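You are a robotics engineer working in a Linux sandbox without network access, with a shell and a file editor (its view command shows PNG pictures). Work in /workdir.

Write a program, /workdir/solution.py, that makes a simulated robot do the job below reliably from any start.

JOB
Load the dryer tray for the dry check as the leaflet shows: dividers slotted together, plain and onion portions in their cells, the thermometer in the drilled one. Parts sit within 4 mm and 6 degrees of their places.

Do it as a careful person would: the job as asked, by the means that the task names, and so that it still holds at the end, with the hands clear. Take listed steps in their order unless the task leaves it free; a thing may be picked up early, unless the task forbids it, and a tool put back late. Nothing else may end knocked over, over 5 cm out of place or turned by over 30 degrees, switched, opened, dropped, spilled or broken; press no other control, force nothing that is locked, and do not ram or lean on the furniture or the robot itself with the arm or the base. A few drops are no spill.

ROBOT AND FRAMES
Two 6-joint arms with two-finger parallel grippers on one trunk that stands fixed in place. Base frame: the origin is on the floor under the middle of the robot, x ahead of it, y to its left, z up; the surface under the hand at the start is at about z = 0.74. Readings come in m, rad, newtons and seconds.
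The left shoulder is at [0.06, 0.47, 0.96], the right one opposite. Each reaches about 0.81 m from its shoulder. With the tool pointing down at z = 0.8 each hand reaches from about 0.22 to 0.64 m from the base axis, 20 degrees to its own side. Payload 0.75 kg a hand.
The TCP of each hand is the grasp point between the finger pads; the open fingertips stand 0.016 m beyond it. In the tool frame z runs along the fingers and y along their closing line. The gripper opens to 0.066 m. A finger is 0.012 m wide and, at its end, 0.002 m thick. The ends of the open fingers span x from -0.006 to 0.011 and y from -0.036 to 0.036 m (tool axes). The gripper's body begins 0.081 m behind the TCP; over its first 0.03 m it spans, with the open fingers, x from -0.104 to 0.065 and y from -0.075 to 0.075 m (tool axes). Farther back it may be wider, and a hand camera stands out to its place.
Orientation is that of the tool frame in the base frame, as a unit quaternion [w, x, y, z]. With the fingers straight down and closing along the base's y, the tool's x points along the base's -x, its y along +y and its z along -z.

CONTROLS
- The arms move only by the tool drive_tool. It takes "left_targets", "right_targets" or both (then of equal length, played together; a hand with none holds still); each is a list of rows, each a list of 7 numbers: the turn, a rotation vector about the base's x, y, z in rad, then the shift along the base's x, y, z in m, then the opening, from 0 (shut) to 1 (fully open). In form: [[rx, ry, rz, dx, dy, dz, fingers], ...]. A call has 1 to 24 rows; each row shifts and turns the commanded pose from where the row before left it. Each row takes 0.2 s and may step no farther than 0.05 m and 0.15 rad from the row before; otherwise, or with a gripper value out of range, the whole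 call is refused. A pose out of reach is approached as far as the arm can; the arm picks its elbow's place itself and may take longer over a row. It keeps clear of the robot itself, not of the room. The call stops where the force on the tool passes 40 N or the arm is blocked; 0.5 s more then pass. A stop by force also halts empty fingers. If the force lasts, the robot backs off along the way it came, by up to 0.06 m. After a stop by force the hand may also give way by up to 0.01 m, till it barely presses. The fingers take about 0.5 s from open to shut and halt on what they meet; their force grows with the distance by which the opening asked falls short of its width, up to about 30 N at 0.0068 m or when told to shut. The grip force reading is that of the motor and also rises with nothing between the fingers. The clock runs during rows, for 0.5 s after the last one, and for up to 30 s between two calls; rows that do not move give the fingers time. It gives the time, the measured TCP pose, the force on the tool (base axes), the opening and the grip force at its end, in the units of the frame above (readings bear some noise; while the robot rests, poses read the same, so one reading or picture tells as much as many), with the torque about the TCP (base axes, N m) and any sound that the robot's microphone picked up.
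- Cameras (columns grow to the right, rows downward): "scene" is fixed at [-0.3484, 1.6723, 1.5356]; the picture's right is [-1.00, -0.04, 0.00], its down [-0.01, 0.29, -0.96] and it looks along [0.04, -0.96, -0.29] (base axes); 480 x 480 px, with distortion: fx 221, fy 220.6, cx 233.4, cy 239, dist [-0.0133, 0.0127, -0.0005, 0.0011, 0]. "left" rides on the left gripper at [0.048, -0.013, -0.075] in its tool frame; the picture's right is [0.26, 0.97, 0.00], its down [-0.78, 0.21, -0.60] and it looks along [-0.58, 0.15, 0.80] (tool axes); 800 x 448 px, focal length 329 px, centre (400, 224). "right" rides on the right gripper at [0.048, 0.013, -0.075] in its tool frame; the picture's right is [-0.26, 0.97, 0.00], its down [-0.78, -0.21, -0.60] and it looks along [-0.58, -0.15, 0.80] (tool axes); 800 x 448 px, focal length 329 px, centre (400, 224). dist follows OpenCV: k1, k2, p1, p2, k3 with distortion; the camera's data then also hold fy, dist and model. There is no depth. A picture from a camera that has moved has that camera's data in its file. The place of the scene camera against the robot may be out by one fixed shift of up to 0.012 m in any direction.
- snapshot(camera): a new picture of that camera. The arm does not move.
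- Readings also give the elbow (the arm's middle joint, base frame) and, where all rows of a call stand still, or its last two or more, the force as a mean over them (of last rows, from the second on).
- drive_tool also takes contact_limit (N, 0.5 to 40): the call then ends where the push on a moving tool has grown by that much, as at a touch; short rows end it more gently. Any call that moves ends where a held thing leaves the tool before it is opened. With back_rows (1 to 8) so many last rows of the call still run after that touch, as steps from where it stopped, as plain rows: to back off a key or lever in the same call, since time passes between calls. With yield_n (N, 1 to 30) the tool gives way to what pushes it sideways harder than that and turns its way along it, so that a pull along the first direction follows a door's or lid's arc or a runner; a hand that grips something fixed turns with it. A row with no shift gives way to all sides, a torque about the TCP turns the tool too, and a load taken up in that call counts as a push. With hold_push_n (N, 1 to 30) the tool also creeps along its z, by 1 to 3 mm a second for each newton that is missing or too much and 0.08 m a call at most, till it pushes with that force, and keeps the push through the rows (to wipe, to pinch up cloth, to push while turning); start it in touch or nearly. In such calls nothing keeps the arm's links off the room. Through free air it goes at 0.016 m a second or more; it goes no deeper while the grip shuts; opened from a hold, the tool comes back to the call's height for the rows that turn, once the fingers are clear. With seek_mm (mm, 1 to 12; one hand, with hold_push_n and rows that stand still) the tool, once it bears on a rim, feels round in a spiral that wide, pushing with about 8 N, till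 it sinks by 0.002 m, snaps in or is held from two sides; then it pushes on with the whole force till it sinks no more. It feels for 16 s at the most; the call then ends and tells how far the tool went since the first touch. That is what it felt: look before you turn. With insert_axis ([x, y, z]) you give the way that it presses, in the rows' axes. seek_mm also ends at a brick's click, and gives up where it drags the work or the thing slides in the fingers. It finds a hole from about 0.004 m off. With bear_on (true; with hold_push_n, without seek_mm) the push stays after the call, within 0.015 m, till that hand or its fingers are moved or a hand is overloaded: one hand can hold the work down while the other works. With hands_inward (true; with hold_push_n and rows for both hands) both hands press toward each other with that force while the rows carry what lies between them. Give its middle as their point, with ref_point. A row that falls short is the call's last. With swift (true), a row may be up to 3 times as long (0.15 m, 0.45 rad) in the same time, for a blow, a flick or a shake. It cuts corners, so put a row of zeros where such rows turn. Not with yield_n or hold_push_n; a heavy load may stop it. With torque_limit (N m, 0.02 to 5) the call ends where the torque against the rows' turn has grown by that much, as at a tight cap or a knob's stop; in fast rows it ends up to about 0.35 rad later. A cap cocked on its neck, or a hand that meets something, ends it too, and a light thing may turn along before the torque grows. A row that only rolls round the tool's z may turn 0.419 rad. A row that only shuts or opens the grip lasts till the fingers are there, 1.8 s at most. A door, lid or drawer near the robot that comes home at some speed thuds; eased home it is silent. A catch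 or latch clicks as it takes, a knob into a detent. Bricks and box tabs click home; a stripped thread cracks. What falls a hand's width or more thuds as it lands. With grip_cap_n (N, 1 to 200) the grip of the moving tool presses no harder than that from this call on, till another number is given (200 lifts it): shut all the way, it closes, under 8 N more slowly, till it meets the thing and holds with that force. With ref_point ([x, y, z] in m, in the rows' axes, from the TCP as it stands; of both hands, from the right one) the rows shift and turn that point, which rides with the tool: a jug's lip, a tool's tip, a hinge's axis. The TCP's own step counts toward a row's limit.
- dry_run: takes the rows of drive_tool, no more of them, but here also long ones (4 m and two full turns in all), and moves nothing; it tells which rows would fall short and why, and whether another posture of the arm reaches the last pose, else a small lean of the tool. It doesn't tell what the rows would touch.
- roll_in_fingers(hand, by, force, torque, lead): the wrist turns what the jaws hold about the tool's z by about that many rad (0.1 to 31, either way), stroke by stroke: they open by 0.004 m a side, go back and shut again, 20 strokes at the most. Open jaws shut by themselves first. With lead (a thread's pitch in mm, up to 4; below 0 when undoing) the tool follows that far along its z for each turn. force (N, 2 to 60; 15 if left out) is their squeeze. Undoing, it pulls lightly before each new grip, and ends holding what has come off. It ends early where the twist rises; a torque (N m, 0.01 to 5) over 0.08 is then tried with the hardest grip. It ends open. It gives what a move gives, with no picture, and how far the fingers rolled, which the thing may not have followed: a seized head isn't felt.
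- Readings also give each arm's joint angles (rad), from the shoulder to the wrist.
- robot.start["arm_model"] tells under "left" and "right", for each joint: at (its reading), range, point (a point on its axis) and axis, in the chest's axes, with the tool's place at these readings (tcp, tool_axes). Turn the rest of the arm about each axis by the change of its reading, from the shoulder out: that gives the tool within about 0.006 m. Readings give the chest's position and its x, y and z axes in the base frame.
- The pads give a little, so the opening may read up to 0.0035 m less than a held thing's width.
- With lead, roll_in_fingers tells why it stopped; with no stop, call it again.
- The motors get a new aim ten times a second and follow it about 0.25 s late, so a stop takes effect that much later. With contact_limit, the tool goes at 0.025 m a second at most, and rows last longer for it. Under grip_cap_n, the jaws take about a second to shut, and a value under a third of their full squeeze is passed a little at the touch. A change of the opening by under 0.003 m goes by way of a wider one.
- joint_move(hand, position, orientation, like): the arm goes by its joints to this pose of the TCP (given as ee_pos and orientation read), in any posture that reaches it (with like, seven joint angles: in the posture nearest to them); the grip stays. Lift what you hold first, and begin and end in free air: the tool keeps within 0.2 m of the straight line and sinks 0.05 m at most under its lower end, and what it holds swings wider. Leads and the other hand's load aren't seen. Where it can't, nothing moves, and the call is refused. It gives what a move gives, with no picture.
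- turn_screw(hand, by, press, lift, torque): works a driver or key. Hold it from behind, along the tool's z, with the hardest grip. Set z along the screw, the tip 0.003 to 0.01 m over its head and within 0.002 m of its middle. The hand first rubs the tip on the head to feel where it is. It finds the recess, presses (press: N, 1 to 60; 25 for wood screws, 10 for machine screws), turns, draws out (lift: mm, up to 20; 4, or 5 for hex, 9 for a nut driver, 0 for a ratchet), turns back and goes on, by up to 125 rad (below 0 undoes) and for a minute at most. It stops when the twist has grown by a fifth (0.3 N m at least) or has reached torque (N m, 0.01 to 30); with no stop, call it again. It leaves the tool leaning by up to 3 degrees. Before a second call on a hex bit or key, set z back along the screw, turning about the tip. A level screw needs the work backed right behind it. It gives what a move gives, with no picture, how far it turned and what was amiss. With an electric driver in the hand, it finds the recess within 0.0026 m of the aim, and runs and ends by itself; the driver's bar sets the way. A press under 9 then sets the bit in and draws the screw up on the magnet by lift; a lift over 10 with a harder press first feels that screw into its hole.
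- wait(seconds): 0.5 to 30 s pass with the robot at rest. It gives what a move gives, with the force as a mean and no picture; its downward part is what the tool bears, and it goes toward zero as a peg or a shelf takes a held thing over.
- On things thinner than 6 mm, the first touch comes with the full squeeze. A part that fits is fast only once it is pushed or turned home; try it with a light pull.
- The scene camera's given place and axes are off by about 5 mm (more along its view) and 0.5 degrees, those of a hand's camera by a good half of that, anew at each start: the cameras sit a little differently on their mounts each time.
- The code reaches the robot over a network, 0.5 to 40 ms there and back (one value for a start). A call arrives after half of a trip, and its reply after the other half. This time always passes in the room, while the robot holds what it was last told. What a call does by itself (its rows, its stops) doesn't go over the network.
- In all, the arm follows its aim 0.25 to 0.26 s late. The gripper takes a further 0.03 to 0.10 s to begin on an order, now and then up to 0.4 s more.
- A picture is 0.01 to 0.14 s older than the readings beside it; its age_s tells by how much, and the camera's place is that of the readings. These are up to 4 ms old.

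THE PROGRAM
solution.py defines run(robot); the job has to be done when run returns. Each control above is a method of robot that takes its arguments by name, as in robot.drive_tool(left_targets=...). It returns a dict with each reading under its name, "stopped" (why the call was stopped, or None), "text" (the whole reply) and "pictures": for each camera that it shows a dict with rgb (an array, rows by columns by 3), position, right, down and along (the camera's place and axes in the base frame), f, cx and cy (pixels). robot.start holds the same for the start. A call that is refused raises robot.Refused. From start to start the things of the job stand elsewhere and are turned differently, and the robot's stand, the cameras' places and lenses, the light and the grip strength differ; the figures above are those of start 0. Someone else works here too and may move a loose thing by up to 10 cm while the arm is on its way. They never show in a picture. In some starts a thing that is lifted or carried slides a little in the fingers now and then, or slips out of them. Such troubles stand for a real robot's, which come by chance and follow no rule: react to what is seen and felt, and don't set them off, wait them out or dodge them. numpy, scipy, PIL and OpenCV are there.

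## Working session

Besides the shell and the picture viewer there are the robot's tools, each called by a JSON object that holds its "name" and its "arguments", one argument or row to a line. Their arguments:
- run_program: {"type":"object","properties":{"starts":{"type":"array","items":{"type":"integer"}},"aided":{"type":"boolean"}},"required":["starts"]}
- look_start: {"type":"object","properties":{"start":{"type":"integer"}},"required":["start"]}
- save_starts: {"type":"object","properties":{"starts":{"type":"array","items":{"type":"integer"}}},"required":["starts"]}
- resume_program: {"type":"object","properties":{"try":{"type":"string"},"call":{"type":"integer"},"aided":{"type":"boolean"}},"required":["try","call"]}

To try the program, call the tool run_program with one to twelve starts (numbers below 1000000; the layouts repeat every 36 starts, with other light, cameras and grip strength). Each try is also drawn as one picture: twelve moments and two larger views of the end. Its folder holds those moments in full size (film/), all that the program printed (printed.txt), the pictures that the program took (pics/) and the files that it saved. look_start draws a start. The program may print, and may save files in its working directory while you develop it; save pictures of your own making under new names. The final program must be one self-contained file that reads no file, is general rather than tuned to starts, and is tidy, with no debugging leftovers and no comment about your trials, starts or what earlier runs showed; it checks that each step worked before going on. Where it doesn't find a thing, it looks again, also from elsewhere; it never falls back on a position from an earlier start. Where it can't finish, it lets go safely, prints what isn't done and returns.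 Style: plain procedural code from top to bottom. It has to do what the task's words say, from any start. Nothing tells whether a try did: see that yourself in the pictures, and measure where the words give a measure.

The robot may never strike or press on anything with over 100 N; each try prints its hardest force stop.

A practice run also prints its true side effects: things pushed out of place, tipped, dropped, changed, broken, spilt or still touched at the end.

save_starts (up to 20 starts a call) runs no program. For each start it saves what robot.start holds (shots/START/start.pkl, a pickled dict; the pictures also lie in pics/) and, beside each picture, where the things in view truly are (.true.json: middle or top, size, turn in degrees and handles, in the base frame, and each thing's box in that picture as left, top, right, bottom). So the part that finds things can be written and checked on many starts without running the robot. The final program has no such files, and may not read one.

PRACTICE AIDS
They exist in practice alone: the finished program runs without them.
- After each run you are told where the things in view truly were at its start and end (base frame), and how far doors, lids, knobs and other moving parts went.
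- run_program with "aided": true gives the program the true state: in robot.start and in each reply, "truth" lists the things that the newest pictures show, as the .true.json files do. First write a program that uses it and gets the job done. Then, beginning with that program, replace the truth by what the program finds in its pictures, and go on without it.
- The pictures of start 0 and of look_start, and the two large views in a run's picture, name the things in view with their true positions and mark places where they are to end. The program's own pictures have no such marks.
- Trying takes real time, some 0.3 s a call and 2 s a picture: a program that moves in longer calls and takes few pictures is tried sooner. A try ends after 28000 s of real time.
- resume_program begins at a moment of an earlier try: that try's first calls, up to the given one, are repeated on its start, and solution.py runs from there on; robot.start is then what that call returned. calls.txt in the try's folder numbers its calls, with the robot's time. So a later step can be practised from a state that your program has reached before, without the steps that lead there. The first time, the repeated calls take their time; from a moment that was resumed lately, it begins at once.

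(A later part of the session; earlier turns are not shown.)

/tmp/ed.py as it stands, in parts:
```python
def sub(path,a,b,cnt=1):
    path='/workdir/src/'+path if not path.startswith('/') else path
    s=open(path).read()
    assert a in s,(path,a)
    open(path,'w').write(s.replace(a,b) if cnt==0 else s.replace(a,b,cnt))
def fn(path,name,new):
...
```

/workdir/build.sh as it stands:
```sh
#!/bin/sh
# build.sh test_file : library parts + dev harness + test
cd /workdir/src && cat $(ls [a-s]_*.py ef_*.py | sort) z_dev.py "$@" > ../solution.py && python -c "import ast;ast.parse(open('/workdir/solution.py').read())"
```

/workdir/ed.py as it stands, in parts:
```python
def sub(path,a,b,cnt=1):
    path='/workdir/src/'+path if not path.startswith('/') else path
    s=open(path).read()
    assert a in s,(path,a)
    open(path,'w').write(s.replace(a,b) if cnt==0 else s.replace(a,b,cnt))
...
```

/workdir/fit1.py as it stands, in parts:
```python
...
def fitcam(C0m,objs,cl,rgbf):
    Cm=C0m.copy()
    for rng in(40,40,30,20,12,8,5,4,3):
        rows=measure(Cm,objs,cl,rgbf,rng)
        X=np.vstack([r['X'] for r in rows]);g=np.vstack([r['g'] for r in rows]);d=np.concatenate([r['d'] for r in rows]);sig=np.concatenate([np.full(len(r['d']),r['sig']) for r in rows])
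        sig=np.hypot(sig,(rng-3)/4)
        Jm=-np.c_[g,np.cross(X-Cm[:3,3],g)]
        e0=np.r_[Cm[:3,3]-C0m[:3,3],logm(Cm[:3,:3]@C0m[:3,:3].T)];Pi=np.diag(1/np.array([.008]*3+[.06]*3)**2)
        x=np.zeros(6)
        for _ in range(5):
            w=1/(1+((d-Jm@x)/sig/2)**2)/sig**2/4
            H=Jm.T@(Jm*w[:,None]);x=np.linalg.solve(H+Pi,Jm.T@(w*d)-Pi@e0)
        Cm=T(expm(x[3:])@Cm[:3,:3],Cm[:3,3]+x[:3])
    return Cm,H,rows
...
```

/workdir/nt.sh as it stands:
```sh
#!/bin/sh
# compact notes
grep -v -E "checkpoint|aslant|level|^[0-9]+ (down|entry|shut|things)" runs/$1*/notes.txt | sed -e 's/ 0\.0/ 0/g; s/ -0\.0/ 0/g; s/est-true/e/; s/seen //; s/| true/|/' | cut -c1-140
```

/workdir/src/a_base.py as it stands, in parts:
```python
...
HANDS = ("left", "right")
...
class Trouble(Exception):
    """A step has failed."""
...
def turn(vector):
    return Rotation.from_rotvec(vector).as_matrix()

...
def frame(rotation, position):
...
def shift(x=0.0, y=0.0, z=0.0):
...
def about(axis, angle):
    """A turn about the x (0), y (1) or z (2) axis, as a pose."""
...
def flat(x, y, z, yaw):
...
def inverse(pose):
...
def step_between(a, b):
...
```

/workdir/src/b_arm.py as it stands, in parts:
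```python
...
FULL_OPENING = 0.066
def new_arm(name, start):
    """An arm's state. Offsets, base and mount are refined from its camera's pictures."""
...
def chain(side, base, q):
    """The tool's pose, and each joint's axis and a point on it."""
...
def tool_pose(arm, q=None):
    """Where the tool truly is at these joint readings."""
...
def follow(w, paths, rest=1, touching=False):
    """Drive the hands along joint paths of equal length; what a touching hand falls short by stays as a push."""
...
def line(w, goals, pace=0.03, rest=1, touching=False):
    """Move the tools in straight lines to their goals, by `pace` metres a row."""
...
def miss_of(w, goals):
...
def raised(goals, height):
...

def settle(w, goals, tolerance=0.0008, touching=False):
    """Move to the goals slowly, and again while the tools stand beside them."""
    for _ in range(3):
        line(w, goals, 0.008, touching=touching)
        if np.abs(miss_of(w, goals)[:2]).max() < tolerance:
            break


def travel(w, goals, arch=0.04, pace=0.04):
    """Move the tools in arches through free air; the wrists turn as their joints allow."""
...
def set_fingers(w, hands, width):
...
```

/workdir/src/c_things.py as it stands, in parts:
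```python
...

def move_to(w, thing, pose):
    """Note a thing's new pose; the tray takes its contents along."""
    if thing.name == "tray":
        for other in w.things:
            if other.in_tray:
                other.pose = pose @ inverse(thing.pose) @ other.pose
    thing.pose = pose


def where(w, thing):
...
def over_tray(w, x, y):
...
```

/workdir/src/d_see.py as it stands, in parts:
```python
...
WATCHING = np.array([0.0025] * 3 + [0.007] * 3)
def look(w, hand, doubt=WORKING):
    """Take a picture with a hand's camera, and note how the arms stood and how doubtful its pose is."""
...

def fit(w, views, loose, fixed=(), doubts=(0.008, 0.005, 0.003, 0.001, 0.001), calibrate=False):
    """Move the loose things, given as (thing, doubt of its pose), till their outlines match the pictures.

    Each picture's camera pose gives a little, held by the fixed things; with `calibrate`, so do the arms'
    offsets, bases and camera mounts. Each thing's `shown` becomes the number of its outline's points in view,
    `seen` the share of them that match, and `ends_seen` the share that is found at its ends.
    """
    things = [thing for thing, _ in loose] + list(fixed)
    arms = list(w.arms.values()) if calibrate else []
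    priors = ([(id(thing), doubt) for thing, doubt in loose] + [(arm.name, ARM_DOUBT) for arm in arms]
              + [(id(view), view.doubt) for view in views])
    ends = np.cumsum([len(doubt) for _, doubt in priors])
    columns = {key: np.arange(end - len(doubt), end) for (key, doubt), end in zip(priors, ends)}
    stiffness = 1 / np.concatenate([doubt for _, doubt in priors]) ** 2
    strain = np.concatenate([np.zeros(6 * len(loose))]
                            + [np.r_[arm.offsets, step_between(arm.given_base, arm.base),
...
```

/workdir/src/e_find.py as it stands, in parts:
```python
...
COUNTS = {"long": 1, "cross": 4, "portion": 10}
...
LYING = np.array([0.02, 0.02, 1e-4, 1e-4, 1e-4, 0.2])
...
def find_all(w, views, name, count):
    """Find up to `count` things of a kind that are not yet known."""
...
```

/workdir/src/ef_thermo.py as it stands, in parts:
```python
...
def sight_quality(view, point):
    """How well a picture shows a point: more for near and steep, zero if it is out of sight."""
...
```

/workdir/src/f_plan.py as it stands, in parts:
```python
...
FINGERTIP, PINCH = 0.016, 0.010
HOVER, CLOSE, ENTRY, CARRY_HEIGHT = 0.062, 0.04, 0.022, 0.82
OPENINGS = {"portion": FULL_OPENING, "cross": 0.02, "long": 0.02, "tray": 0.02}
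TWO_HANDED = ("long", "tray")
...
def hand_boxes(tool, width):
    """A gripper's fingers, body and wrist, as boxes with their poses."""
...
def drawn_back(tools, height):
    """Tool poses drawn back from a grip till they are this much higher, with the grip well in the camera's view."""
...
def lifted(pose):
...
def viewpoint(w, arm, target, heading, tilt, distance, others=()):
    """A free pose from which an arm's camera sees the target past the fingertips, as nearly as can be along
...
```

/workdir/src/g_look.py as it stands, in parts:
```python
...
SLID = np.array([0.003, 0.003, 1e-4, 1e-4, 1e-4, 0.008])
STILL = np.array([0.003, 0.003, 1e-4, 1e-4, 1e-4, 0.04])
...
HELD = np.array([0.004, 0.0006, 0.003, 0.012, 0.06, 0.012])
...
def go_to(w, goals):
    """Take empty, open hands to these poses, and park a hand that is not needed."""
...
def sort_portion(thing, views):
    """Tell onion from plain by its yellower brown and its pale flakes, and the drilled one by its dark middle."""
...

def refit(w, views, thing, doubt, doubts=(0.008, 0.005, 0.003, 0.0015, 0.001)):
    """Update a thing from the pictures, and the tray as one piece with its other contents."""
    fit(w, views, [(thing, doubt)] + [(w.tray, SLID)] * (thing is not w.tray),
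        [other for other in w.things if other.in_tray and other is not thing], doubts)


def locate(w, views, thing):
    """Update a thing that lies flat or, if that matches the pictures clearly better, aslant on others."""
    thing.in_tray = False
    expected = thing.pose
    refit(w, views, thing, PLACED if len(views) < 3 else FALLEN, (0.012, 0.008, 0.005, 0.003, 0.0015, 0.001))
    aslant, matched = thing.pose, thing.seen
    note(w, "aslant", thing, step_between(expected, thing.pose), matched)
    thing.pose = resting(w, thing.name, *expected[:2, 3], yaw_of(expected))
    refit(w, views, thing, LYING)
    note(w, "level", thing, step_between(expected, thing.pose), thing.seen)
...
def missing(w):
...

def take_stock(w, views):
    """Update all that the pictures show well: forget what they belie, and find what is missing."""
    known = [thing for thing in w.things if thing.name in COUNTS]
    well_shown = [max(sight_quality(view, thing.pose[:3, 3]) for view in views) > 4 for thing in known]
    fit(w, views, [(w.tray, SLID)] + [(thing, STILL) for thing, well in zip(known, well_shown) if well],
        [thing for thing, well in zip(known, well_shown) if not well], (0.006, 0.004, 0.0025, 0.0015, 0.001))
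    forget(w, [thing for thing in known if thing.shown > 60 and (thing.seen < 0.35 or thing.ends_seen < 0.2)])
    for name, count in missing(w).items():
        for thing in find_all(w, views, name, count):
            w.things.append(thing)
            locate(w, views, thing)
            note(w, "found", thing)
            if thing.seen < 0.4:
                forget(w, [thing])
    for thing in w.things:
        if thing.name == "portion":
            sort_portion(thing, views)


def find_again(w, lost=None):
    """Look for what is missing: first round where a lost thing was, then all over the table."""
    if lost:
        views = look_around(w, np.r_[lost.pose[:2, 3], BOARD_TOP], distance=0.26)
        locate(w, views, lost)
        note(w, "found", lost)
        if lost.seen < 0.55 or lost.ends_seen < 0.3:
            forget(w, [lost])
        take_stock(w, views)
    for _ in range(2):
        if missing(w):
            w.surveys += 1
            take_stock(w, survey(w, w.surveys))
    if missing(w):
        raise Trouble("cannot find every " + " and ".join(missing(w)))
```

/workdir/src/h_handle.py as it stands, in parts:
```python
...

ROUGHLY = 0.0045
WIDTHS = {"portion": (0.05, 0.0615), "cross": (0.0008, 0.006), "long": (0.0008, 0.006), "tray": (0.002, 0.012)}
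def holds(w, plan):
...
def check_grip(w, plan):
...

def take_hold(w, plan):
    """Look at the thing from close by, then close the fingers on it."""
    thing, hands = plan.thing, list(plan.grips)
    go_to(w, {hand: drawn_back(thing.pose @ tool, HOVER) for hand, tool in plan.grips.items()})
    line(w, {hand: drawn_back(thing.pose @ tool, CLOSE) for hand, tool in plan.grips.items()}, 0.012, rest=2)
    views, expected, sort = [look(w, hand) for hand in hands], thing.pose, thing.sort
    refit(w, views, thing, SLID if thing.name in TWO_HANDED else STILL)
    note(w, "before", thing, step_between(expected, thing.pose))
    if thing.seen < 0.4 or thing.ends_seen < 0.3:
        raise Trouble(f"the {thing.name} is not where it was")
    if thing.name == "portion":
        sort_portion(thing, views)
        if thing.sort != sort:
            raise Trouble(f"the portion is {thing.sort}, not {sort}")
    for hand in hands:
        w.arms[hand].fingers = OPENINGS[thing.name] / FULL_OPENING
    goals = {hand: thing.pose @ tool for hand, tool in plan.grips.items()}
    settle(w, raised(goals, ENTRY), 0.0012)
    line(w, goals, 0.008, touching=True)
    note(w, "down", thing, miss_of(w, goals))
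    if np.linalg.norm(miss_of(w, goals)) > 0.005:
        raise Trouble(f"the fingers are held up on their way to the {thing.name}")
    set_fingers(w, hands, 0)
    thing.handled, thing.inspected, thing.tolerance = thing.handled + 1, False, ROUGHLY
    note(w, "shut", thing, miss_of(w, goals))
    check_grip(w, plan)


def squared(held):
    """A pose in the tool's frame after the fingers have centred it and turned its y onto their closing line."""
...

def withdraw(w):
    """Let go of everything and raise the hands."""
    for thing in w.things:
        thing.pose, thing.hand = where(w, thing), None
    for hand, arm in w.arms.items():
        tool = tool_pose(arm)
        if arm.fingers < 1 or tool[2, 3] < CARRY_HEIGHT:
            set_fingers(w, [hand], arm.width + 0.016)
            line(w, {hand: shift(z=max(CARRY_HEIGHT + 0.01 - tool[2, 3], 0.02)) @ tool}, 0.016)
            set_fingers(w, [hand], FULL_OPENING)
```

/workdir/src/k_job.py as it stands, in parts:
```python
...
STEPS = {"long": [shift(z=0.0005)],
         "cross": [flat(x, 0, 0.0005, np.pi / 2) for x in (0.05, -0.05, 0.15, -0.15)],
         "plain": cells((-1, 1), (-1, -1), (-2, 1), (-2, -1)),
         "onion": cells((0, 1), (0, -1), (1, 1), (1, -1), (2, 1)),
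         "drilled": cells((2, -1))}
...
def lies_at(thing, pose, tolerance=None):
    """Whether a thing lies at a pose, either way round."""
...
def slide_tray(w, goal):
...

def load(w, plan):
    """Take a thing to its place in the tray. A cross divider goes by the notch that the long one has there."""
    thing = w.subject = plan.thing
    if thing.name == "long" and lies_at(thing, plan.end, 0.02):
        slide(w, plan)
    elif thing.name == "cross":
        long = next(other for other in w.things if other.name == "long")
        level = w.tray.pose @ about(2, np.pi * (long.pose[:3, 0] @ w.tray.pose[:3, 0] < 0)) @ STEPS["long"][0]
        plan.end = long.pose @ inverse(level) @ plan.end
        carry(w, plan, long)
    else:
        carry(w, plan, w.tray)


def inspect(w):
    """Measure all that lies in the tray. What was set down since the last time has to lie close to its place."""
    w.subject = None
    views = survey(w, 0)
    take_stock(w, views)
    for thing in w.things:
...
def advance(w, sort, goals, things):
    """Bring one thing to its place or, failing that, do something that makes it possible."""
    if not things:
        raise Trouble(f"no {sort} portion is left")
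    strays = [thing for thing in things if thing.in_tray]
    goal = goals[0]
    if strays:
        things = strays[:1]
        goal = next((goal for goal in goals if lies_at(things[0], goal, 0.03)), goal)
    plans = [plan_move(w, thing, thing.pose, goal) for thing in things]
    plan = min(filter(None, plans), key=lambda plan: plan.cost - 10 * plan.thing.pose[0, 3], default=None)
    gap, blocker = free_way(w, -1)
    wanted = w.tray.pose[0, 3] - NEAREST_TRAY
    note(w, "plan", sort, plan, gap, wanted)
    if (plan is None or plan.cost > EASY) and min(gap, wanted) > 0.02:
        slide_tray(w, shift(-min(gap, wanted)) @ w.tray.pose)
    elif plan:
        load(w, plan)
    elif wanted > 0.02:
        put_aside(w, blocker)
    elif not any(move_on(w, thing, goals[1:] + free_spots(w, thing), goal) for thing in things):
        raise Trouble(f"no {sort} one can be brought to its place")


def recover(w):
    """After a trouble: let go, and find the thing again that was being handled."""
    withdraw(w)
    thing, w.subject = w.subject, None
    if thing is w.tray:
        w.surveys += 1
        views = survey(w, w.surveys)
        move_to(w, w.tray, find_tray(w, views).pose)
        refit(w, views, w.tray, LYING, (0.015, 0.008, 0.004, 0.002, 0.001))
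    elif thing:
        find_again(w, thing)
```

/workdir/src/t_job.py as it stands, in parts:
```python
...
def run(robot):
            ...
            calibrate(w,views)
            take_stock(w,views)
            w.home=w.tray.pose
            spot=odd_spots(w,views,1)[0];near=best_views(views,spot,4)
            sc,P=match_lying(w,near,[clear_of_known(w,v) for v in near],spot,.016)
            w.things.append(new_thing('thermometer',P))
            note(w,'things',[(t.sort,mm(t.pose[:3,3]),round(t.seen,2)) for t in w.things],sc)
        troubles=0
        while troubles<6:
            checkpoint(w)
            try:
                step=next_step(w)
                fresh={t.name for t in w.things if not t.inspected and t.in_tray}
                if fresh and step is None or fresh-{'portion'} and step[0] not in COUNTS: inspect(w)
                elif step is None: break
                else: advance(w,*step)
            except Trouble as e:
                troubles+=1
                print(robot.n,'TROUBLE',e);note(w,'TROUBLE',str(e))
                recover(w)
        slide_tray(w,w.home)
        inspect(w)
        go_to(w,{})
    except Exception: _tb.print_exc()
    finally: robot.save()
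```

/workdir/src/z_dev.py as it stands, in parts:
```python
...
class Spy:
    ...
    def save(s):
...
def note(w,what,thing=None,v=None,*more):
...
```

```bash
cd /workdir && ./nt.sh 017_start53 | sed -n '1,95p' | cut -c1-125
```

```text
30 == plan long left lean0 off190 yaw-90 right lean0 off-190 yaw89 cost 0 from 377.6 26.5 756.0 gap 006 wanted 086
34 before long 1.7 0.1 0 0 0 0 0.83/0.93 n514 | -0 -148 -2 y0 t0 e 0 1.4 -0.7 y-0.1
42 held long 0 0.3 -0.8 -0.1 0.6 0.4 0.89/0.67 n42 | -1 1 31 y0 t0 e 0.3 -1.0 0.5 y-0.2
45 lower long -1.5 0.7 -2.9 
46 lower again long -1.5 0.6 -2.8 
51 placed long 0 0.2 -0.2 0 0 -0.1 0.84/0.97 n338 | 0 0 1 y0 t0 e -0.2 0 -0.7 y-0.1
51 == plan cross right lean25 off-17 yaw0 cost 1.5 from 333.7 -87.9 756.0 gap 061 wanted 086
54 before cross 1.2 -1.0 0 0 0 -0.1 0.53/0.85 n162 | 115 -191 -2 y0 t0 e 2.2 -0.1 -0.7 y-0.2
64 held cross -0.2 -0.6 0.5 -0.4 -0.1 -0.5 0.81/0.97 n180 | 51 2 28 y-90 t0 e -0.2 -0.7 -0.5 y0.2
68 lower cross -0.3 -0.6 -3.8 
73 placed cross -0.2 -0.7 -0.1 0 0 -0.5 0.69/0.98 n204 | 49 0 1 y-91 t0 e 1.4 -0.3 -0.8 y0.4
73 == plan cross left lean10 off-17 yaw0 cost 0.6 from 335.7 142.0 756.0 gap 060 wanted 085
77 before cross -0.7 0.7 0 0 0 -0.3 0.90/0.96 n191 | -115 -190 -2 y0 t0 e -0.5 -1.4 -0.8 y-0.4
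88 held cross 2.1 0.5 -0.7 0 0.2 0.1 0.64/0.97 n179 | -50 -5 30 y-90 t1 e 0.6 -0.3 -1.0 y-0.2
92 lower cross -0.9 -1.7 -7.2 
95 held cross 0.1 0.1 0.5 0 -0.5 0.1 0.64/0.97 n171 | -49 0 27 y-90 t0 e 0.9 -2.3 -1.2 y-0.4
99 lower cross 2.4 -2.1 -1.0 
100 lower again cross -0.3 -1.0 -1.9 
105 placed cross 1.6 -1.6 -0.1 0 0 0.1 0.84/0.79 n221 | -52 2 1 y-90 t0 e 3.3 -0.3 -0.8 y0.0
105 == plan cross right lean0 off-17 yaw0 cost 0.4 from 293.8 -87.7 756.0 gap 0.102 wanted 087
108 before cross 0.6 2.1 0 0 0 0 0.91/0.96 n199 | 113 -231 -2 y0 t0 e 1.5 -0.6 -0.8 y-0.2
117 held cross 1.1 -0.7 0.2 0.2 -0.3 -0.2 0.90/0.97 n168 | 149 0 31 y-91 t1 e 3.9 -1.1 -1.6 y0.8
119 lower cross 1.2 -1.5 -0.2 
120 lower again cross 0.4 -0.5 -0.2 
125 placed cross 0.1 0.8 -0.1 0 0 0.2 0.91/0.98 n236 | 146 1 1 y-90 t0 e 3.0 -1.1 -0.8 y0.1
125 == plan cross left lean0 off17 yaw0 cost 0.4 from 295.7 142.5 756.0 gap 0.101 wanted 086
129 before cross -1.1 0.2 0 0 0 -0.3 0.84/0.96 n166 | -117 -230 -2 y0 t0 e 4.2 -2.8 -0.8 y-0.3
140 held cross 1.9 0.7 0.7 0.1 -0.2 0.1 0.71/0.90 n171 | -156 0 29 y-90 t0 e 3.0 -3.0 -1.4 y-0.2
144 lower cross -1.5 1.6 -6.6 
147 held cross 0 0 -0.4 0 -0.1 -0.1 0.81/0.97 n160 | -151 6 33 y-90 t1 e 2.5 -2.8 -1.1 y0.0
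150 lower cross 0.6 -1.0 -6.6 
153 held cross 0.2 0 0 0 -0.1 0.1 0.70/0.94 n167 | -153 4 28 y-90 t1 e 2.6 -4.0 -1.3 y-0.2
155 lower cross -0.8 0.8 -4.7 
160 placed cross 0.7 -2.5 -0.2 0 0 0.3 0.92/0.95 n211 | -150 4 1 y-90 t0 e 2.2 -3.0 -0.9 y0.2
190 inspect tray-home 0.2 0.1 0.1 0 0 0 0.58
   long 0 0 off -2.4 2.6 -0.4 y-0.2 0.80/0.95 BAD true -3.0 3.0 0.5
   cross -150.0 0 off 0.6 2.3 -0.3 y-0.0 0.85/0.96 ok true 0 4.0 0.5
   cross -50.0 0 off -0.6 1.9 -0.4 y-0.0 0.84/0.93 ok true -2.0 3.0 0.5
   cross 50.0 0 off -2.1 1.6 -0.3 y-0.4 0.77/0.90 ok true -3.0 2.0 0.5
   cross 150.0 0 off -5.0 1.3 -0.3 y-0.1 0.71/0.93 BAD 
190 == plan long left lean-5 off190 yaw89 right lean-5 off-190 yaw89 cost 0.6 from 528.5 27.8 759.0 gap inf wanted 086
194 before long -0.6 0.5 0 0 0 0.1 0.68/0.95 n234 | -3 3 1 y0 t0 e -0.3 -1.1 -0.9 y-0.2
201 slid long 1.2 0.7 -0.6 
206 slid to long -1.3 -1.3 0 0 0 -0.2 0.66/0.92 n232 | 0 -1 1 y-1 t0 e -0.6 0.3 -0.5 y0.9
206 == plan cross right lean-10 off17 yaw179 cost 0.8 from 525.2 -121.6 759.1 gap inf wanted 085
209 before cross -4.8 0.6 0 0 0 -0.6 0.75/0.90 n169 | 147 -3 1 y-91 t0 e -1.1 1.3 -0.8 y0.2
219 held cross -0.2 -0.5 -0.6 0 0.4 -0.2 0.77/0.97 n175 | 151 -3 34 y-91 t0 e -0.7 0 -1.1 y0.9
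223 lower cross -3.2 -2.3 -7.6 
226 held cross 0.7 -0.1 -0.3 0 -0.3 0.2 0.81/0.97 n174 | 150 -1 27 y-90 t0 e -0.9 1.6 -0.2 y-0.2
229 lower cross 0.1 0.3 -2.7 
234 placed cross -0.4 1.0 -0.2 0 0 0.7 0.88/0.95 n242 | 150 -2 1 y-90 t0 e -1.6 0.5 -0.7 y0.6
265 found cross  04/0.20 n311
265 inspect tray-home 0.3 0 0.1 0 0 0 0.57
   long 0 0 off 2.6 -1.2 -0.2 y-0.5 0.85/0.96 BAD true 2.0 -1.0 0.5
   cross -150.0 0 off 4.5 0.6 -0.3 y-0.4 0.91/0.95 BAD true 4.0 2.0 0.5
   cross -50.0 0 off 3.3 -0.4 -0.3 y-0.1 0.83/0.93 ok true 2.0 0 0.5
   cross 150.0 0 off 0.2 -1.9 -0.2 y0.2 0.83/0.98 ok 
296 found cross  04/0.34 n89
327 found cross  05/0.29 n131
327 TROUBLE cannot find every cross 
327 == plan long left lean-5 off190 yaw-90 right lean-5 off-190 yaw-90 cost 0.5 from 525.0 22.7 759.0 gap inf wanted 086
331 before long -0.4 -0.7 0 0 0 -0.3 0.87/0.97 n236 | 2 -1 1 y-1 t0 e 1.0 0.1 -0.8 y0.4
337 slid long -1.1 0.9 0.4 
342 slid to long 0.2 -0.4 0 0 0 -0.1 0.82/0.97 n229 | 0 1 1 y0 t0 e 1.6 -0.7 -0.5 y-0.0
342 == plan cross left lean-5 off17 yaw179 cost 0.6 from 528.2 171.7 759.1 gap inf wanted 086
345 before cross -1.3 -0.8 0 0 0 0 0.86/0.95 n155 | -147 1 1 y-90 t0 e 1.8 -0.8 -0.7 y-0.7
354 held cross 0.6 0.4 -0.4 0.3 -0.2 -0.2 0.72/0.89 n184 | -151 2 31 y-89 t1 e 1.0 1.1 -0.4 y-1.0
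358 lower cross -1.4 1.8 -5.4 
361 held cross -0.4 0.2 0.7 0.3 0.2 -0.2 0.85/0.97 n185 | -147 4 35 y-90 t1 e 0.2 -1.2 -1.5 y0.5
365 lower cross 1.3 -1.0 -2.0 
367 lower again cross 1.2 -0.9 -1.4 
372 placed cross -1.0 -3.0 -0.5 0 0 -0.5 0.83/0.88 n240 | -149 0 1 y-90 t0 e 3.6 -0.6 -1.0 y-0.5
372 == plan cross left lean-5 off17 yaw179 cost 1.1 from 525.2 172.9 758.9 gap inf wanted 086
375 before cross -0.1 0.1 0 0 0 0 0.87/0.95 n154 | -149 0 1 y-90 t0 e 3.2 -0.8 -1.0 y-0.6
384 held cross -0.1 0.4 -0.2 0.2 0.2 -0.1 0.73/0.95 n192 | -151 -2 31 y-89 t1 e 6.1 -0.9 -0.4 y-0.9
388 lower cross -2.3 0.7 -7.3 
391 held cross -0.6 0.3 1.0 0 0 -0.1 0.73/0.97 n190 | -152 3 27 y-90 t0 e 4.5 -4.4 -1.2 y0.1
394 lower cross 0.2 0.8 -6.3 
397 held cross 0.3 0.1 -0.4 0.1 0 -0.2 0.71/0.97 n193 | -153 4 29 y-90 t0 e 4.7 -4.4 -1.8 y0.5
401 lower cross 0.1 0 -6.5 
404 held cross 0.1 0.1 0.7 0.2 0.1 -0.1 0.75/0.95 n192 | -153 6 30 y-91 t0 e 4.9 -5.1 -1.5 y0.5
408 lower cross 0.2 -2.2 -5.9 
412 TROUBLE the cross does not go down into its place 
421 found cross  0.77/0.23 n256 | -147 0 8 y-90 t5 e 2.2 -5.7 0.1 y0.5
421 found cross  0.84/0.80 n44 | 48 2 1 y-91 t0 e 101.4 2.2 -0.8 y1.6
421 found cross  0.74/0.62 n49 | 48 2 1 y-91 t0 e 101.5 5.7 -0.8 y1.4
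421 == plan cross left lean-10 off-17 yaw179 cost 0.8 from 528.6 73.0 759.0 gap inf wanted 085
425 before cross -1.3 0.1 0 0 0 0.1 0.95/0.95 n142 | -50 3 1 y-90 t0 e 1.5 -0.6 -0.8 y0.1
436 held cross 1.1 0 -2.2 0.2 -0.2 -0.4 0.61/0.97 n188 | -56 3 32 y-89 t1 e -0.4 2.8 1.4 y-0.2
439 lower cross -2.3 1.6 -5.9 
442 held cross -0.2 0.2 1.5 0.2 0.3 -0.2 0.63/0.97 n190 | -51 3 29 y-90 t1 e -0.4 0.9 -0.5 y0.3
446 lower cross 2.2 -0.8 -2.2 
447 lower again cross -0.1 -0.2 -4.1 
452 placed cross -0.9 1.0 -0.2 0 0 -0.3 0.89/0.96 n209 | -48 3 1 y-90 t0 e -2.3 0 -0.7 y-0.4
452 == plan cross right lean-20 off-23 yaw179 cost 1.5 from 525.1 -128.1 758.9 gap inf wanted 082
```

```bash
cd /workdir && cat > src/t_trim.py <<'EOF'
def trim_joints(arm,goal):
    pose,axes,points=chain(arm.side,arm.base,arm.q+arm.offsets)
    effect=np.c_[np.cross(axes,pose[:3,3]-points),axes].T[[0,1,5]]
    return arm.q+np.r_[0,0,0,np.linalg.solve(effect[:,3:],step_between(pose,goal)[[0,1,5]])]
def run(robot):
    robot=Spy(robot);np.set_printoptions(precision=1,suppress=True,linewidth=200)
    w=SimpleNamespace(robot=robot,arms={h:new_arm(h,robot.start) for h in HANDS});D=[];rng=np.random.default_rng(0)
    for x,y,lean,yaw in((.44,.17,5,0),(.52,.14,20,-90),(.40,.2,-5,90)):
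        G={h:flat(x,y*a.side,.87,np.radians(yaw*a.side))@about(1,np.pi-np.radians(lean)) for h,a in w.arms.items()}
        for rep in range(3):
            travel(w,raised(G,.03),0);line(w,G,.008)
            for k in range(2):
                G2={h:shift(*rng.normal(0,.0013,2),-.01*k)@g for h,g in G.items()}
                if k: line(w,G2,.005,touching=True)
                for it in range(3):
                    P={h:trim_joints(w.arms[h],G2[h]) for h in HANDS};q0={h:w.arms[h].q for h in HANDS};p0={h:w.arms[h].play for h in HANDS};m0={h:miss_of(w,{h:G2[h]}) for h in HANDS}
                    follow(w,{h:[P[h]] for h in HANDS},rest=1)
                    for h in HANDS: D.append((h,k,it,q0[h],P[h],w.arms[h].q,p0[h],m0[h],miss_of(w,{h:G2[h]})))
    _pickle.dump(D,open('trim.pkl','wb'));robot.save()
EOF
./build.sh t_trim.py
```

```text
(no output)
```

{"name": "run_program", "arguments": {
  "starts": [53]
}}

```text
start 53: the program ran to its end; ended at 101 s after 82 calls; force stops 0; side effects: none; picture: runs/018_start53/film.png
truly, at the start (base frame, m): dryer tray middle [0.528, 0.027, 0.758], turned -90.0 degrees; long divider middle [0.38, 0.027, 0.756], turned -90.0 degrees; cross divider middle [0.298, 0.143, 0.756], turned -90.0 degrees; cross divider middle [0.297, -0.087, 0.756], turned -90.0 degrees; cross divider middle [0.338, 0.142, 0.756], turned -90.0 degrees; cross divider middle [0.337, -0.088, 0.756], turned -90.0 degrees; plain beef portion middle [0.462, 0.41, 0.759], turned -74.0 degrees; plain beef portion middle [0.357, 0.432, 0.759], turned -3.0 degrees; plain beef portion middle [0.672, 0.38, 0.756], turned -6.0 degrees; plain beef portion middle [0.444, 0.544, 0.751], turned -35.0 degrees; onion beef portion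 middle [0.334, -0.288, 0.759], turned 3.0 degrees; onion beef portion middle [0.548, -0.492, 0.751], turned 63.0 degrees; onion beef portion middle [0.454, -0.288, 0.759], turned -5.0 degrees; onion beef portion middle [0.541, -0.374, 0.759], turned -9.0 degrees; onion beef portion middle [0.39, -0.378, 0.759], turned -20.0 degrees; drilled onion portion middle [0.399, -0.482, 0.751], turned -175.0 degrees
truly, at the end (base frame, m): dryer tray middle [0.528, 0.027, 0.758], turned -90.0 degrees; long divider middle [0.38, 0.027, 0.756], turned -90.0 degrees; cross divider middle [0.298, 0.143, 0.756], turned -90.0 degrees; cross divider middle [0.297, -0.087, 0.756], turned -90.0 degrees; cross divider middle [0.338, 0.142, 0.756], turned -90.0 degrees; cross divider middle [0.337, -0.088, 0.756], turned -90.0 degrees; plain beef portion middle [0.462, 0.41, 0.759], turned -74.0 degrees; plain beef portion middle [0.357, 0.432, 0.759], turned -3.0 degrees; plain beef portion middle [0.672, 0.38, 0.756], turned -6.0 degrees; plain beef portion middle [0.444, 0.544, 0.751], turned -35.0 degrees; onion beef portion middle [0.334, -0.288, 0.759], turned 3.0 degrees; onion beef portion middle [0.548, -0.492, 0.751], turned 63.0 degrees; onion beef portion middle [0.454, -0.288, 0.759], turned -5.0 degrees; onion beef portion middle [0.541, -0.374, 0.759], turned -9.0 degrees; onion beef portion middle [0.39, -0.378, 0.759], turned -20.0 degrees; drilled onion portion middle [0.399, -0.482, 0.751], turned -175.0 degrees
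calls 82 pictures 0 real s 58 cpu 2
```

```bash
cd /workdir && cat > j3.py <<'EOF'
import pickle,numpy as np,sys,glob
np.set_printoptions(precision=1,suppress=True,linewidth=200)
D=pickle.load(open(glob.glob(f'runs/{sys.argv[1]}*/trim.pkl')[0],'rb'))
for k in(0,1):
  for it in range(3):
    R=[d for d in D if d[1]==k and d[2]==it];m0=np.array([d[7] for d in R])*1000;m1=np.array([d[8] for d in R])*1000
    print(k,it,'before rms',np.sqrt((m0**2).mean(0)),'after rms',np.sqrt((m1**2).mean(0)),'max',np.abs(m1).max(0))
W=np.array([d[4]-d[3] for d in D])*1000;A=np.array([d[5]-d[3] for d in D])*1000;Pl=np.array([d[6] for d in D])
print('big joints moved rms',np.sqrt((A[:,:3]**2).mean(0)),np.abs(A[:,:3]).max(0))
for j in(3,4,5):
    for rev in(0,1):
        m=((np.sign(W[:,j])!=Pl[:,j])==rev)&(np.abs(W[:,j])>.9);o=np.argsort(np.abs(W[m,j]));s=np.sign(W[m,j])
        print(j,'rev',rev,' '.join('%.0f>%.0f'%p for p in zip((W[m,j]*s)[o],(A[m,j]*s)[o])))
EOF
python j3.py 018
```

```text
0 0 before rms [1.2 1.6 1.5] after rms [0.9 0.9 2.1] max [2.  1.9 4.4]
0 1 before rms [0.9 0.9 2.1] after rms [0.7 0.5 2.6] max [1.3 1.  6. ]
0 2 before rms [0.7 0.5 2.6] after rms [0.4 0.5 2.9] max [1.  0.9 5.9]
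1 0 before rms [1.3 1.1 2.8] after rms [0.8 0.9 2.5] max [1.7 2.  4.2]
1 1 before rms [0.8 0.9 2.5] after rms [0.8 0.6 2.2] max [1.5 1.4 4.1]
1 2 before rms [0.8 0.6 2.2] after rms [0.7 0.5 2.1] max [1.3 1.  4.1]
big joints moved rms [0.9 1.6 2.4] [ 3.7  7.1 13. ]
3 rev 0 1>0 1>-0 1>2 1>-0 1>5 1>3 1>2 2>5 2>-0 2>2 2>5 2>7 2>0 2>2 2>5 2>2 3>-0 3>3 3>2 3>7 3>5 4>0 4>6 4>11 4>4 4>3 4>7 5>-0 5>5 5>7 5>2 5>7 5>2 5>0 6>5 6>7 8>7 8>5 9>6 9>10 10>12
3 rev 1 1>1 1>-2 1>-0 1>-0 1>0 1>5 1>-0 2>4 2>4 2>2 2>3 2>4 2>2 2>0 2>-0 2>7 3>0 3>3 3>2 3>0 3>11 3>11 3>2 4>-0 4>-0 4>-0 5>4 5>-0 5>7 6>3 6>7 7>7 7>9 7>5 7>7 9>14 10>7 11>14 11>16 11>7 12>16 14>9
4 rev 0 1>-0 1>1 1>-0 1>-0 1>5 1>1 1>0 2>3 2>2 2>3 2>7 2>9 2>0 2>2 2>6 2>7 3>14 3>9 3>4 3>4 3>0 3>5 3>2 4>6 4>2 4>9 4>2 4>5 4>7 4>3 5>7 5>12 5>13 5>5 5>9 5>3 6>7 6>7 7>5 8>10 8>11 8>7 9>8 9>2 9>8 11>14 11>19 11>5 18>23
4 rev 1 1>0 1>4 1>1 2>-0 2>-1 2>-0 2>2 2>-0 2>-0 2>1 2>5 2>0 2>7 3>2 3>-0 3>1 4>2 4>3 4>1 5>-0 5>1 5>-0 5>7 5>10 5>3 5>10 6>2 6>-0 6>2 7>3 7>-0 7>-0 7>2 7>7 7>-1 7>3 8>5 8>14 8>5 8>0 9>7 9>6 9>9 10>0 10>5 11>9 11>0 12>-1 13>2
5 rev 0 1>5 1>7 1>4 1>-0 1>5 1>5 2>-0 2>2 3>9 3>7 3>2 3>-0 3>0 4>7 4>11 4>2 4>4 4>0 4>10 5>-0 5>2 5>0 6>7 6>16 8>13 9>14
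5 rev 1 1>-7 1>7 2>3 2>7 2>0 2>2 2>9 2>-0 2>7 2>7 3>9 3>9 3>2 3>-0 3>7 3>7 4>5 4>4 4>9 4>0 4>5 4>4 4>7 4>3 5>9 5>-0 5>14 5>6 5>7 5>10 5>11 5>12 5>14 5>9 5>9 6>9 6>10 6>12 6>9 6>5 6>7 6>10 6>4 6>4 6>14 6>9 6>15 7>19 7>12 8>18 8>16 8>14 9>2 9>9 9>7 9>18 10>7 10>7 10>14 12>18 12>18 12>9 14>16
```

```bash
cd /workdir && python - <<'EOF'
import pickle,numpy as np,glob
np.set_printoptions(precision=4,suppress=True,linewidth=200)
L=pickle.load(open('runs/018_start53/log.pkl','rb'))
Q=np.array([r['left_joint angles'] for n,k,r in L if 'left_joint angles' in r]);P=np.array([r['left_ee_pos'] for n,k,r in L if 'left_joint angles' in r])
print(Q[1:12]);print(P[1:12])
L=pickle.load(open('runs/017_start53/log.pkl','rb'))
Q=np.array([r['left_joint angles'] for n,k,r in L if 'left_joint angles' in r])
for j in(0,1,3,4,5,6):
    ds=np.arange(.0012,.006,.000001);u=np.unique(Q[:,j]);a=np.abs(np.exp(2j*np.pi*u[:,None]/ds).mean(0));print(j,len(u),ds[a.argmax()],a.max().round(2))
EOF
```

```text
[[ 0.691  0.476  0.     1.447 -0.056  1.159  0.714]
 [ 0.689  0.506  0.     1.485 -0.061  1.091  0.716]
 [ 0.689  0.508  0.     1.487 -0.061  1.086  0.716]
 [ 0.689  0.508  0.     1.491 -0.054  1.077  0.714]
 [ 0.689  0.508  0.     1.491 -0.058  1.079  0.709]
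 [ 0.696  0.517  0.     1.506 -0.068  1.049  0.733]
 [ 0.698  0.517  0.     1.51  -0.08   1.049  0.74 ]
 [ 0.698  0.517  0.     1.51  -0.08   1.054  0.733]
 [ 0.698  0.52   0.     1.51  -0.082  1.052  0.742]
 [ 0.693  0.468  0.     1.449 -0.063  1.145  0.716]
 [ 0.689  0.503  0.     1.491 -0.058  1.082  0.714]]
[[0.4392 0.1691 0.8968]
 [0.4398 0.1711 0.8718]
 [0.4403 0.1709 0.8711]
 [0.44   0.1696 0.8698]
 [0.4399 0.1704 0.8693]
 [0.4388 0.1685 0.8617]
 [0.4389 0.1702 0.8611]
 [0.438  0.1709 0.8605]
 [0.4384 0.1713 0.8589]
 [0.4417 0.1678 0.9011]
 [0.4396 0.1698 0.872 ]]
0 154 0.002341999999999904 0.51
1 213 0.002340999999999904 0.53
3 246 0.002340999999999904 0.54
4 132 0.002341999999999904 0.52
5 192 0.002341999999999904 0.56
6 211 0.002341999999999904 0.47
```

```bash
cd /workdir && python - <<'EOF'
from ed import *
sub('b_arm.py','def settle(w, goals, tolerance=0.0008, touching=False):','def settle(w, goals, tolerance=0.0009, touching=False):')
sub('b_arm.py','''    for _ in range(3):
        line(w, goals, 0.008''','''    for _ in range(5):
        line(w, goals, 0.008''')
D='d_see.py'
sub(D,'0.001, 0.001), calibrate=False):','0.001, 0.001), calibrate=False, unseen=None):')
sub(D,'things = [thing for thing, _ in loose] + list(fixed)','things = [thing for thing, _ in loose if thing is not unseen] + list(fixed)')
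G='g_look.py'
sub(G,'STILL =','KNOWN = np.array([0.0003, 0.0003, 1e-4, 1e-4, 1e-4, 0.002])\nSTILL =')
fn(G,'refit','''
def refit(w, views, thing, doubt, doubts=(0.008, 0.005, 0.003, 0.0015, 0.001)):
    """Update a thing from the pictures and, if it is over the tray, the tray as one piece with its other contents.

    Cross dividers shove the long one about, so for them the tray's own rim is no guide.
    """
    contents = [other for other in w.things if other.in_tray and other is not thing]
    if thing is w.tray:
        fit(w, views, [(thing, doubt)], contents, doubts)
    elif over_tray(w, *where(w, thing)[:2, 3]):
        fit(w, views, [(thing, doubt), (w.tray, SLID)], contents, doubts,
            unseen=w.tray if thing.name == "cross" and contents else None)
    else:
        fit(w, views, [(thing, doubt)], doubts=doubts)
''')
fn(G,'take_stock','''
def borne_out(thing):
    return thing.seen > 0.45 and thing.ends_seen > 0.45


def take_stock(w, views):
    """Update all that the pictures show well: forget what they belie, and find what is missing."""
    known = [thing for thing in w.things if thing.name in COUNTS]
    well_shown = [max(sight_quality(view, thing.pose[:3, 3]) for view in views) > 4 for thing in known]
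    fit(w, views, [(w.tray, SLID)] + [(thing, STILL) for thing, well in zip(known, well_shown) if well],
        [thing for thing, well in zip(known, well_shown) if not well], (0.006, 0.004, 0.0025, 0.0015, 0.001))
    for thing in [thing for thing, well in zip(known, well_shown) if well and thing.shown > 60 and not borne_out(thing)]:
        confirm(w, views, thing)
    for name, count in missing(w).items():
        for thing in find_all(w, views, name, count + 4):
            if name in missing(w):
                w.things.append(thing)
                confirm(w, views, thing)
    for thing in w.things:
        if thing.name == "portion":
            sort_portion(thing, views)


def confirm(w, views, thing):
    """Find a thing near where it is thought to be, or forget it."""
    locate(w, views, thing)
    note(w, "found", thing)
    thing.inspected = False
    if not borne_out(thing) or thing.shown < 90:
        forget(w, thing)
''')
fn(G,'forget','''
def forget(w, thing):
    w.things = [other for other in w.things if other is not thing]
''')
sub(G,'''        locate(w, views, lost)
        note(w, "found", lost)
        if lost.seen < 0.55 or lost.ends_seen < 0.3:
            forget(w, [lost])
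''','''        confirm(w, views, lost)
''')
H='h_handle.py'
s=open('/workdir/src/'+H).read()
a=s.index('def take_hold');b=s.index('def withdraw')
s=s[:a]+'''def squared(grip, planned):
    """A tool's pose in a thing's frame, once the fingers have centred the thing and turned it square."""
    closing = grip[:3, 1] * np.sign(grip[1, 1])
    return frame(turn(np.cross(closing, (0, 1, 0))) @ grip[:3, :3], (grip[0, 3], planned[1, 3], grip[2, 3]))


def tools_for(plan, pose):
    """The poses of the hands that put the thing at this pose."""
    return {hand: pose @ grip for hand, grip in plan.grips.items()}


def take_hold(w, plan):
    """Look at the thing from close by, then close the fingers on it."""
    thing, hands = plan.thing, list(plan.grips)
    go_to(w, {hand: drawn_back(tool, HOVER) for hand, tool in tools_for(plan, thing.pose).items()})
    line(w, {hand: drawn_back(tool, CLOSE) for hand, tool in tools_for(plan, thing.pose).items()}, 0.012, rest=2)
    views, expected, sort = [look(w, hand) for hand in hands], thing.pose, thing.sort
    refit(w, views, thing, KNOWN if thing.in_tray and thing.inspected else SLID if len(hands) > 1 else STILL)
    note(w, "before", thing, step_between(expected, thing.pose))
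    if thing.seen < 0.35 or thing.ends_seen < 0.3:
        raise Trouble(f"the {thing.name} is not where it was")
    if thing.name == "portion":
        sort_portion(thing, views)
        if thing.sort != sort:
            raise Trouble(f"the portion is {thing.sort}, not {sort}")
    for hand in hands:
        w.arms[hand].fingers = OPENINGS[thing.name] / FULL_OPENING
    goals = tools_for(plan, thing.pose)
    settle(w, raised(goals, ENTRY), 0.0012)
    line(w, goals, 0.008, touching=True)
    note(w, "down", thing, miss_of(w, goals))
    if np.linalg.norm(miss_of(w, goals)) > 0.006:
        raise Trouble(f"the fingers are held up on their way to the {thing.name}")
    set_fingers(w, hands, 0)
    note(w, "shut", thing, miss_of(w, goals))
    thing.handled, thing.inspected, thing.tolerance = thing.handled + 1, False, ROUGHLY
    check_grip(w, plan)
    plan.grips = {hand: squared(inverse(thing.pose) @ tool_pose(w.arms[hand]), grip) for hand, grip in plan.grips.items()}


def let_go(w, plan):
    """Open the fingers and draw them back. Returns pictures of the thing from there."""
    thing, hands = plan.thing, list(plan.grips)
    thing.pose, thing.hand = where(w, thing), None
    set_fingers(w, hands, OPENINGS[thing.name])
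    tools = {hand: tool_pose(w.arms[hand]) for hand in hands}
    line(w, raised(tools, ENTRY + 0.004), 0.013, rest=0)
    for hand in hands:
        w.arms[hand].fingers = 1.0
    line(w, {hand: drawn_back(tool, HOVER) for hand, tool in tools.items()}, 0.02, rest=3)
    return [look(w, hand) for hand in hands]


def watchers_for(w, hand, target):
    """Bring the other hand's camera to where it sees the target from its own side. Returns that hand, if any."""
    other = w.arms[HANDS[hand == "left"]]
    _, tool = viewpoint(w, other, target, -other.side * np.pi / 2, 1.0, 0.22,
                        hand_boxes(tool_pose(w.arms[hand]), w.arms[hand].width))
    if tool is None:
        return []
    travel(w, {other.name: tool})
    return [other.name]


def see_held(w, plan, watchers):
    """Find how the thing sits in the fingers; it may have slid or swung in them."""
    thing, held = plan.thing, plan.thing.pose
    views = [look(w, hand) for hand in plan.grips] + [look(w, hand, WATCHING) for hand in watchers]
    if thing.name in TWO_HANDED:
        refit(w, views, thing, KNOWN)
        note(w, "held", thing, step_between(held, thing.pose))
        return
    for along, swing in itertools.product((0, -0.012, 0.012), (0, -0.2, 0.2)):
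        thing.pose = shift(along, 0, PINCH) @ about(1, swing) @ shift(z=-PINCH) @ held
        refit(w, views, thing, HELD)
        note(w, "held", thing, step_between(held, thing.pose))
        if thing.seen > 0.55 and thing.ends_seen > 0.5:
            plan.grips = {thing.hand: inverse(thing.pose)}
            return
    thing.pose = held
    raise Trouble(f"the {thing.name} sits badly in the fingers")


def set_down(w, plan, base, place):
    """Lower the held thing to a place in the base thing's frame, till it sits. Returns any hand that watches."""
    thing, watchers = plan.thing, []
    line(w, tools_for(plan, lifted(base.pose @ place)), 0.025, rest=0)
    line(w, tools_for(plan, shift(z=0.03) @ base.pose @ place), 0.012, rest=2)
    if thing.name == "cross" and base is not w.board:
        watchers = watchers_for(w, thing.hand, where(w, thing)[:3, 3])
    for _ in range(4):
        check_grip(w, plan)
        see_held(w, plan, watchers)
        goals = tools_for(plan, base.pose @ place)
        if thing.name == "cross":
            line(w, raised(goals, ENTRY), 0.008)
        settle(w, raised(goals, ENTRY - 0.009 * (thing.name == "cross")))
        note(w, "entry", thing, miss_of(w, goals))
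        line(w, goals, 0.006, touching=True)
        miss = miss_of(w, goals)
        note(w, "lower", thing, miss)
        if miss[2] > -0.005:
            if np.abs(miss[:2]).max() > 0.0012:
                settle(w, raised(goals, AFLOAT - min(miss[2], 0)), 0.0011)
                note(w, "lower again", thing, miss_of(w, goals))
            return watchers
        line(w, raised(goals, 0.028), 0.012, rest=2)
    raise Trouble(f"the {thing.name} does not go down into its place")


def carry(w, plan, base):
    """Pick a thing up and set it down at the plan's end, which rides with the base thing."""
    thing, hand = plan.thing, next(iter(plan.grips))
    place = inverse(base.pose) @ plan.end
    take_hold(w, plan)
    origin = thing.pose
    thing.pose, thing.hand, thing.in_tray = inverse(plan.grips[hand]), hand, False
    try:
        line(w, tools_for(plan, lifted(origin)), 0.016, rest=0)
        check_grip(w, plan)
        watchers = set_down(w, plan, base, place)
    except Trouble:
        if holds(w, plan):
            for pose in (lifted(where(w, thing)), lifted(origin), origin):
                line(w, tools_for(plan, pose), 0.016, touching=True)
        raise
    locate(w, let_go(w, plan) + [look(w, hand, WATCHING) for hand in watchers], thing)
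    note(w, "placed", thing, step_between(base.pose @ place, thing.pose))
    if thing.seen < 0.4:
        raise Trouble(f"the {thing.name} is not where it was put")


def slide(w, plan):
    """Shift the tray on the board, or a thing by a little in the tray, by as much as the plan says."""
    thing, change = plan.thing, inverse(plan.thing.pose) @ plan.end
    take_hold(w, plan)
    end = thing.pose @ change
    goals = raised(tools_for(plan, end), AFLOAT * (thing is not w.tray))
    settle(w, goals, touching=thing is w.tray)
    note(w, "slid", thing, miss_of(w, goals))
    move_to(w, thing, shift(*-miss_of(w, goals)[:2]) @ end)
    refit(w, let_go(w, plan), thing, LYING if thing is w.tray else KNOWN, (0.012, 0.008, 0.004, 0.002, 0.001))
    note(w, "slid to", thing, step_between(end, thing.pose))
    if thing.seen < 0.3:
        raise Trouble(f"the {thing.name} is not where it was put")


'''+s[b:]
s=s.replace('ROUGHLY = 0.0045','ROUGHLY, AFLOAT = 0.006, 0.0025')
open('/workdir/src/'+H,'w').write(s)
fn('c_things.py','move_to','''
def move_to(w, thing, pose):
    """Note a thing's new pose; the tray takes its contents along."""
    if thing.name == "tray":
        for other in w.things:
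            if other.in_tray:
                other.pose = pose @ inverse(thing.pose) @ other.pose
    thing.pose = pose
''')
K='k_job.py'
fn(K,'load','''
def load(w, plan):
    """Take a thing to its place in the tray. A cross divider goes by the notch that the long one has there."""
    thing = w.subject = plan.thing
    long = next(other for other in w.things if other.name == "long")
    if thing.in_tray and abs(thing.pose[2, 3] - plan.end[2, 3]) < 0.002 and lies_at(thing, plan.end, 0.015):
        start = inverse(w.tray.pose) @ thing.pose
        slide(w, plan)
        for other in w.things:
            if thing is long and other.name == "cross" and other.in_tray:
                other.pose, other.inspected = long.pose @ inverse(w.tray.pose @ start) @ other.pose, False
                other.tolerance = ROUGHLY
    elif thing.name == "cross":
        level = w.tray.pose @ about(2, np.pi * (long.pose[:3, 0] @ w.tray.pose[:3, 0] < 0)) @ STEPS["long"][0]
        plan.end = long.pose @ inverse(level) @ plan.end
        carry(w, plan, long)
    else:
        carry(w, plan, w.tray)
''')
sub(K,"    if not things:\n        raise Trouble(f\"no {sort} portion is left\")","    if not things:\n        raise Trouble(f\"no {sort} one is left\")")
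sub(K,'''    elif thing:
        find_again(w, thing)
''','''    else:
        find_again(w, thing)
''')
sub('t_job.py','''                recover(w)
''','''                try: recover(w)
                except Trouble as e: print(robot.n,'TROUBLE in recover',e)
''')
sub('t_job.py','troubles<6','troubles<3')
sub('t_job.py','''        slide_tray(w,w.home)
        inspect(w)
''','''        if troubles<3:
            slide_tray(w,w.home)
            inspect(w)
''')
EOF
./build.sh t_job.py; python -c "import solution"; ./nt.sh 017_start37 | grep -B3 -A3 TROUBLE | cut -c1-125 | head -40
```

```text
66 slid to tray 0.6 0 0 0 0 0.1 0.92/0.88 n122 | 519 20 758 y-90 t0 e 5.8 2.9 0.8 y0.6
66 == plan cross right lean20 off-17 yaw0 cost 1.2 from 394.9 -93.1 756.1 gap 000 wanted 085
69 before cross -3.8 -0.1 0 0 0 0.6 03/0.08 n170 | 143 -142 -2 y0 t0 e -30.4 7.7 -0.7 y0.5
69 TROUBLE the cross is not where it was 
78 found cross  0.56/0.12 n446 | 143 -142 -2 y0 t0 e -33.1 0.7 -0.8 y-0.2
78 found cross  0.82/0.93 n432 | 143 -142 -2 y0 t0 e -0.8 0.2 -0.8 y-0.4
78 == plan cross right lean20 off-17 yaw0 cost 1.1 from 384.8 -121.5 756.0 gap 000 wanted 085
--
209 slid to long 0.1 1.3 0 0 0 -0.6 0.74/0.97 n232 | -2 0 1 y0 t0 e -0.3 -0.5 -0.5 y-0.6
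209 == plan cross right lean-5 off17 yaw-179 cost 0.8 from 527.8 -123.6 759.1 gap 034 wanted 086
213 before cross -0.6 1.1 0 0 0 0.4 0.81/0.82 n160 | 146 0 1 y-90 t0 e 0.3 -0.8 -0.8 y-0.0
215 TROUBLE the fingers are held up on their way to the cross 
225 found cross  0.77/0.93 n254 | 146 0 1 y-90 t0 e 0.7 -1.0 -0.9 y-0.0
225 found cross  0.79/0.64 n12 | -150 2 1 y-90 t0 e 8.4 0.3 0.2 y-5.3
225 == plan cross right lean-5 off17 yaw-179 cost 1.0 from 526.2 -123.1 759.1 gap 033 wanted 085
--
295 lower cross -2.6 2.1 -15.4 
298 held cross 0.2 0.6 -0.5 0.1 0.6 1.0 0.79/0.98 n156 | -53 0 28 y-92 t1 e 0.2 -1.8 0 y0.9
300 lower cross -3.4 3.0 -16.3 
304 TROUBLE the cross does not go down into its place 
313 found cross  0.88/0.95 n226 | -149 1 1 y-91 t0 e -0.8 -0.5 -0.9 y-0.3
313 TROUBLE no cross portion is left 
313 TROUBLE no cross portion is left 
313 TROUBLE no cross portion is left 
317 before tray -0.4 0.6 0 0 0 0.1 0.86/0.83 n108 | 487 24 758 y-90 t0 e 6.6 3.4 1.0 y0.6
325 slid tray 1.9 -1.1 -0.6 
330 slid to tray -1.3 1.7 0 0 0 0.2 0.75/0.93 n137 | 578 21 758 y-90 t0 e 5.8 3.9 0.9 y0.7
```

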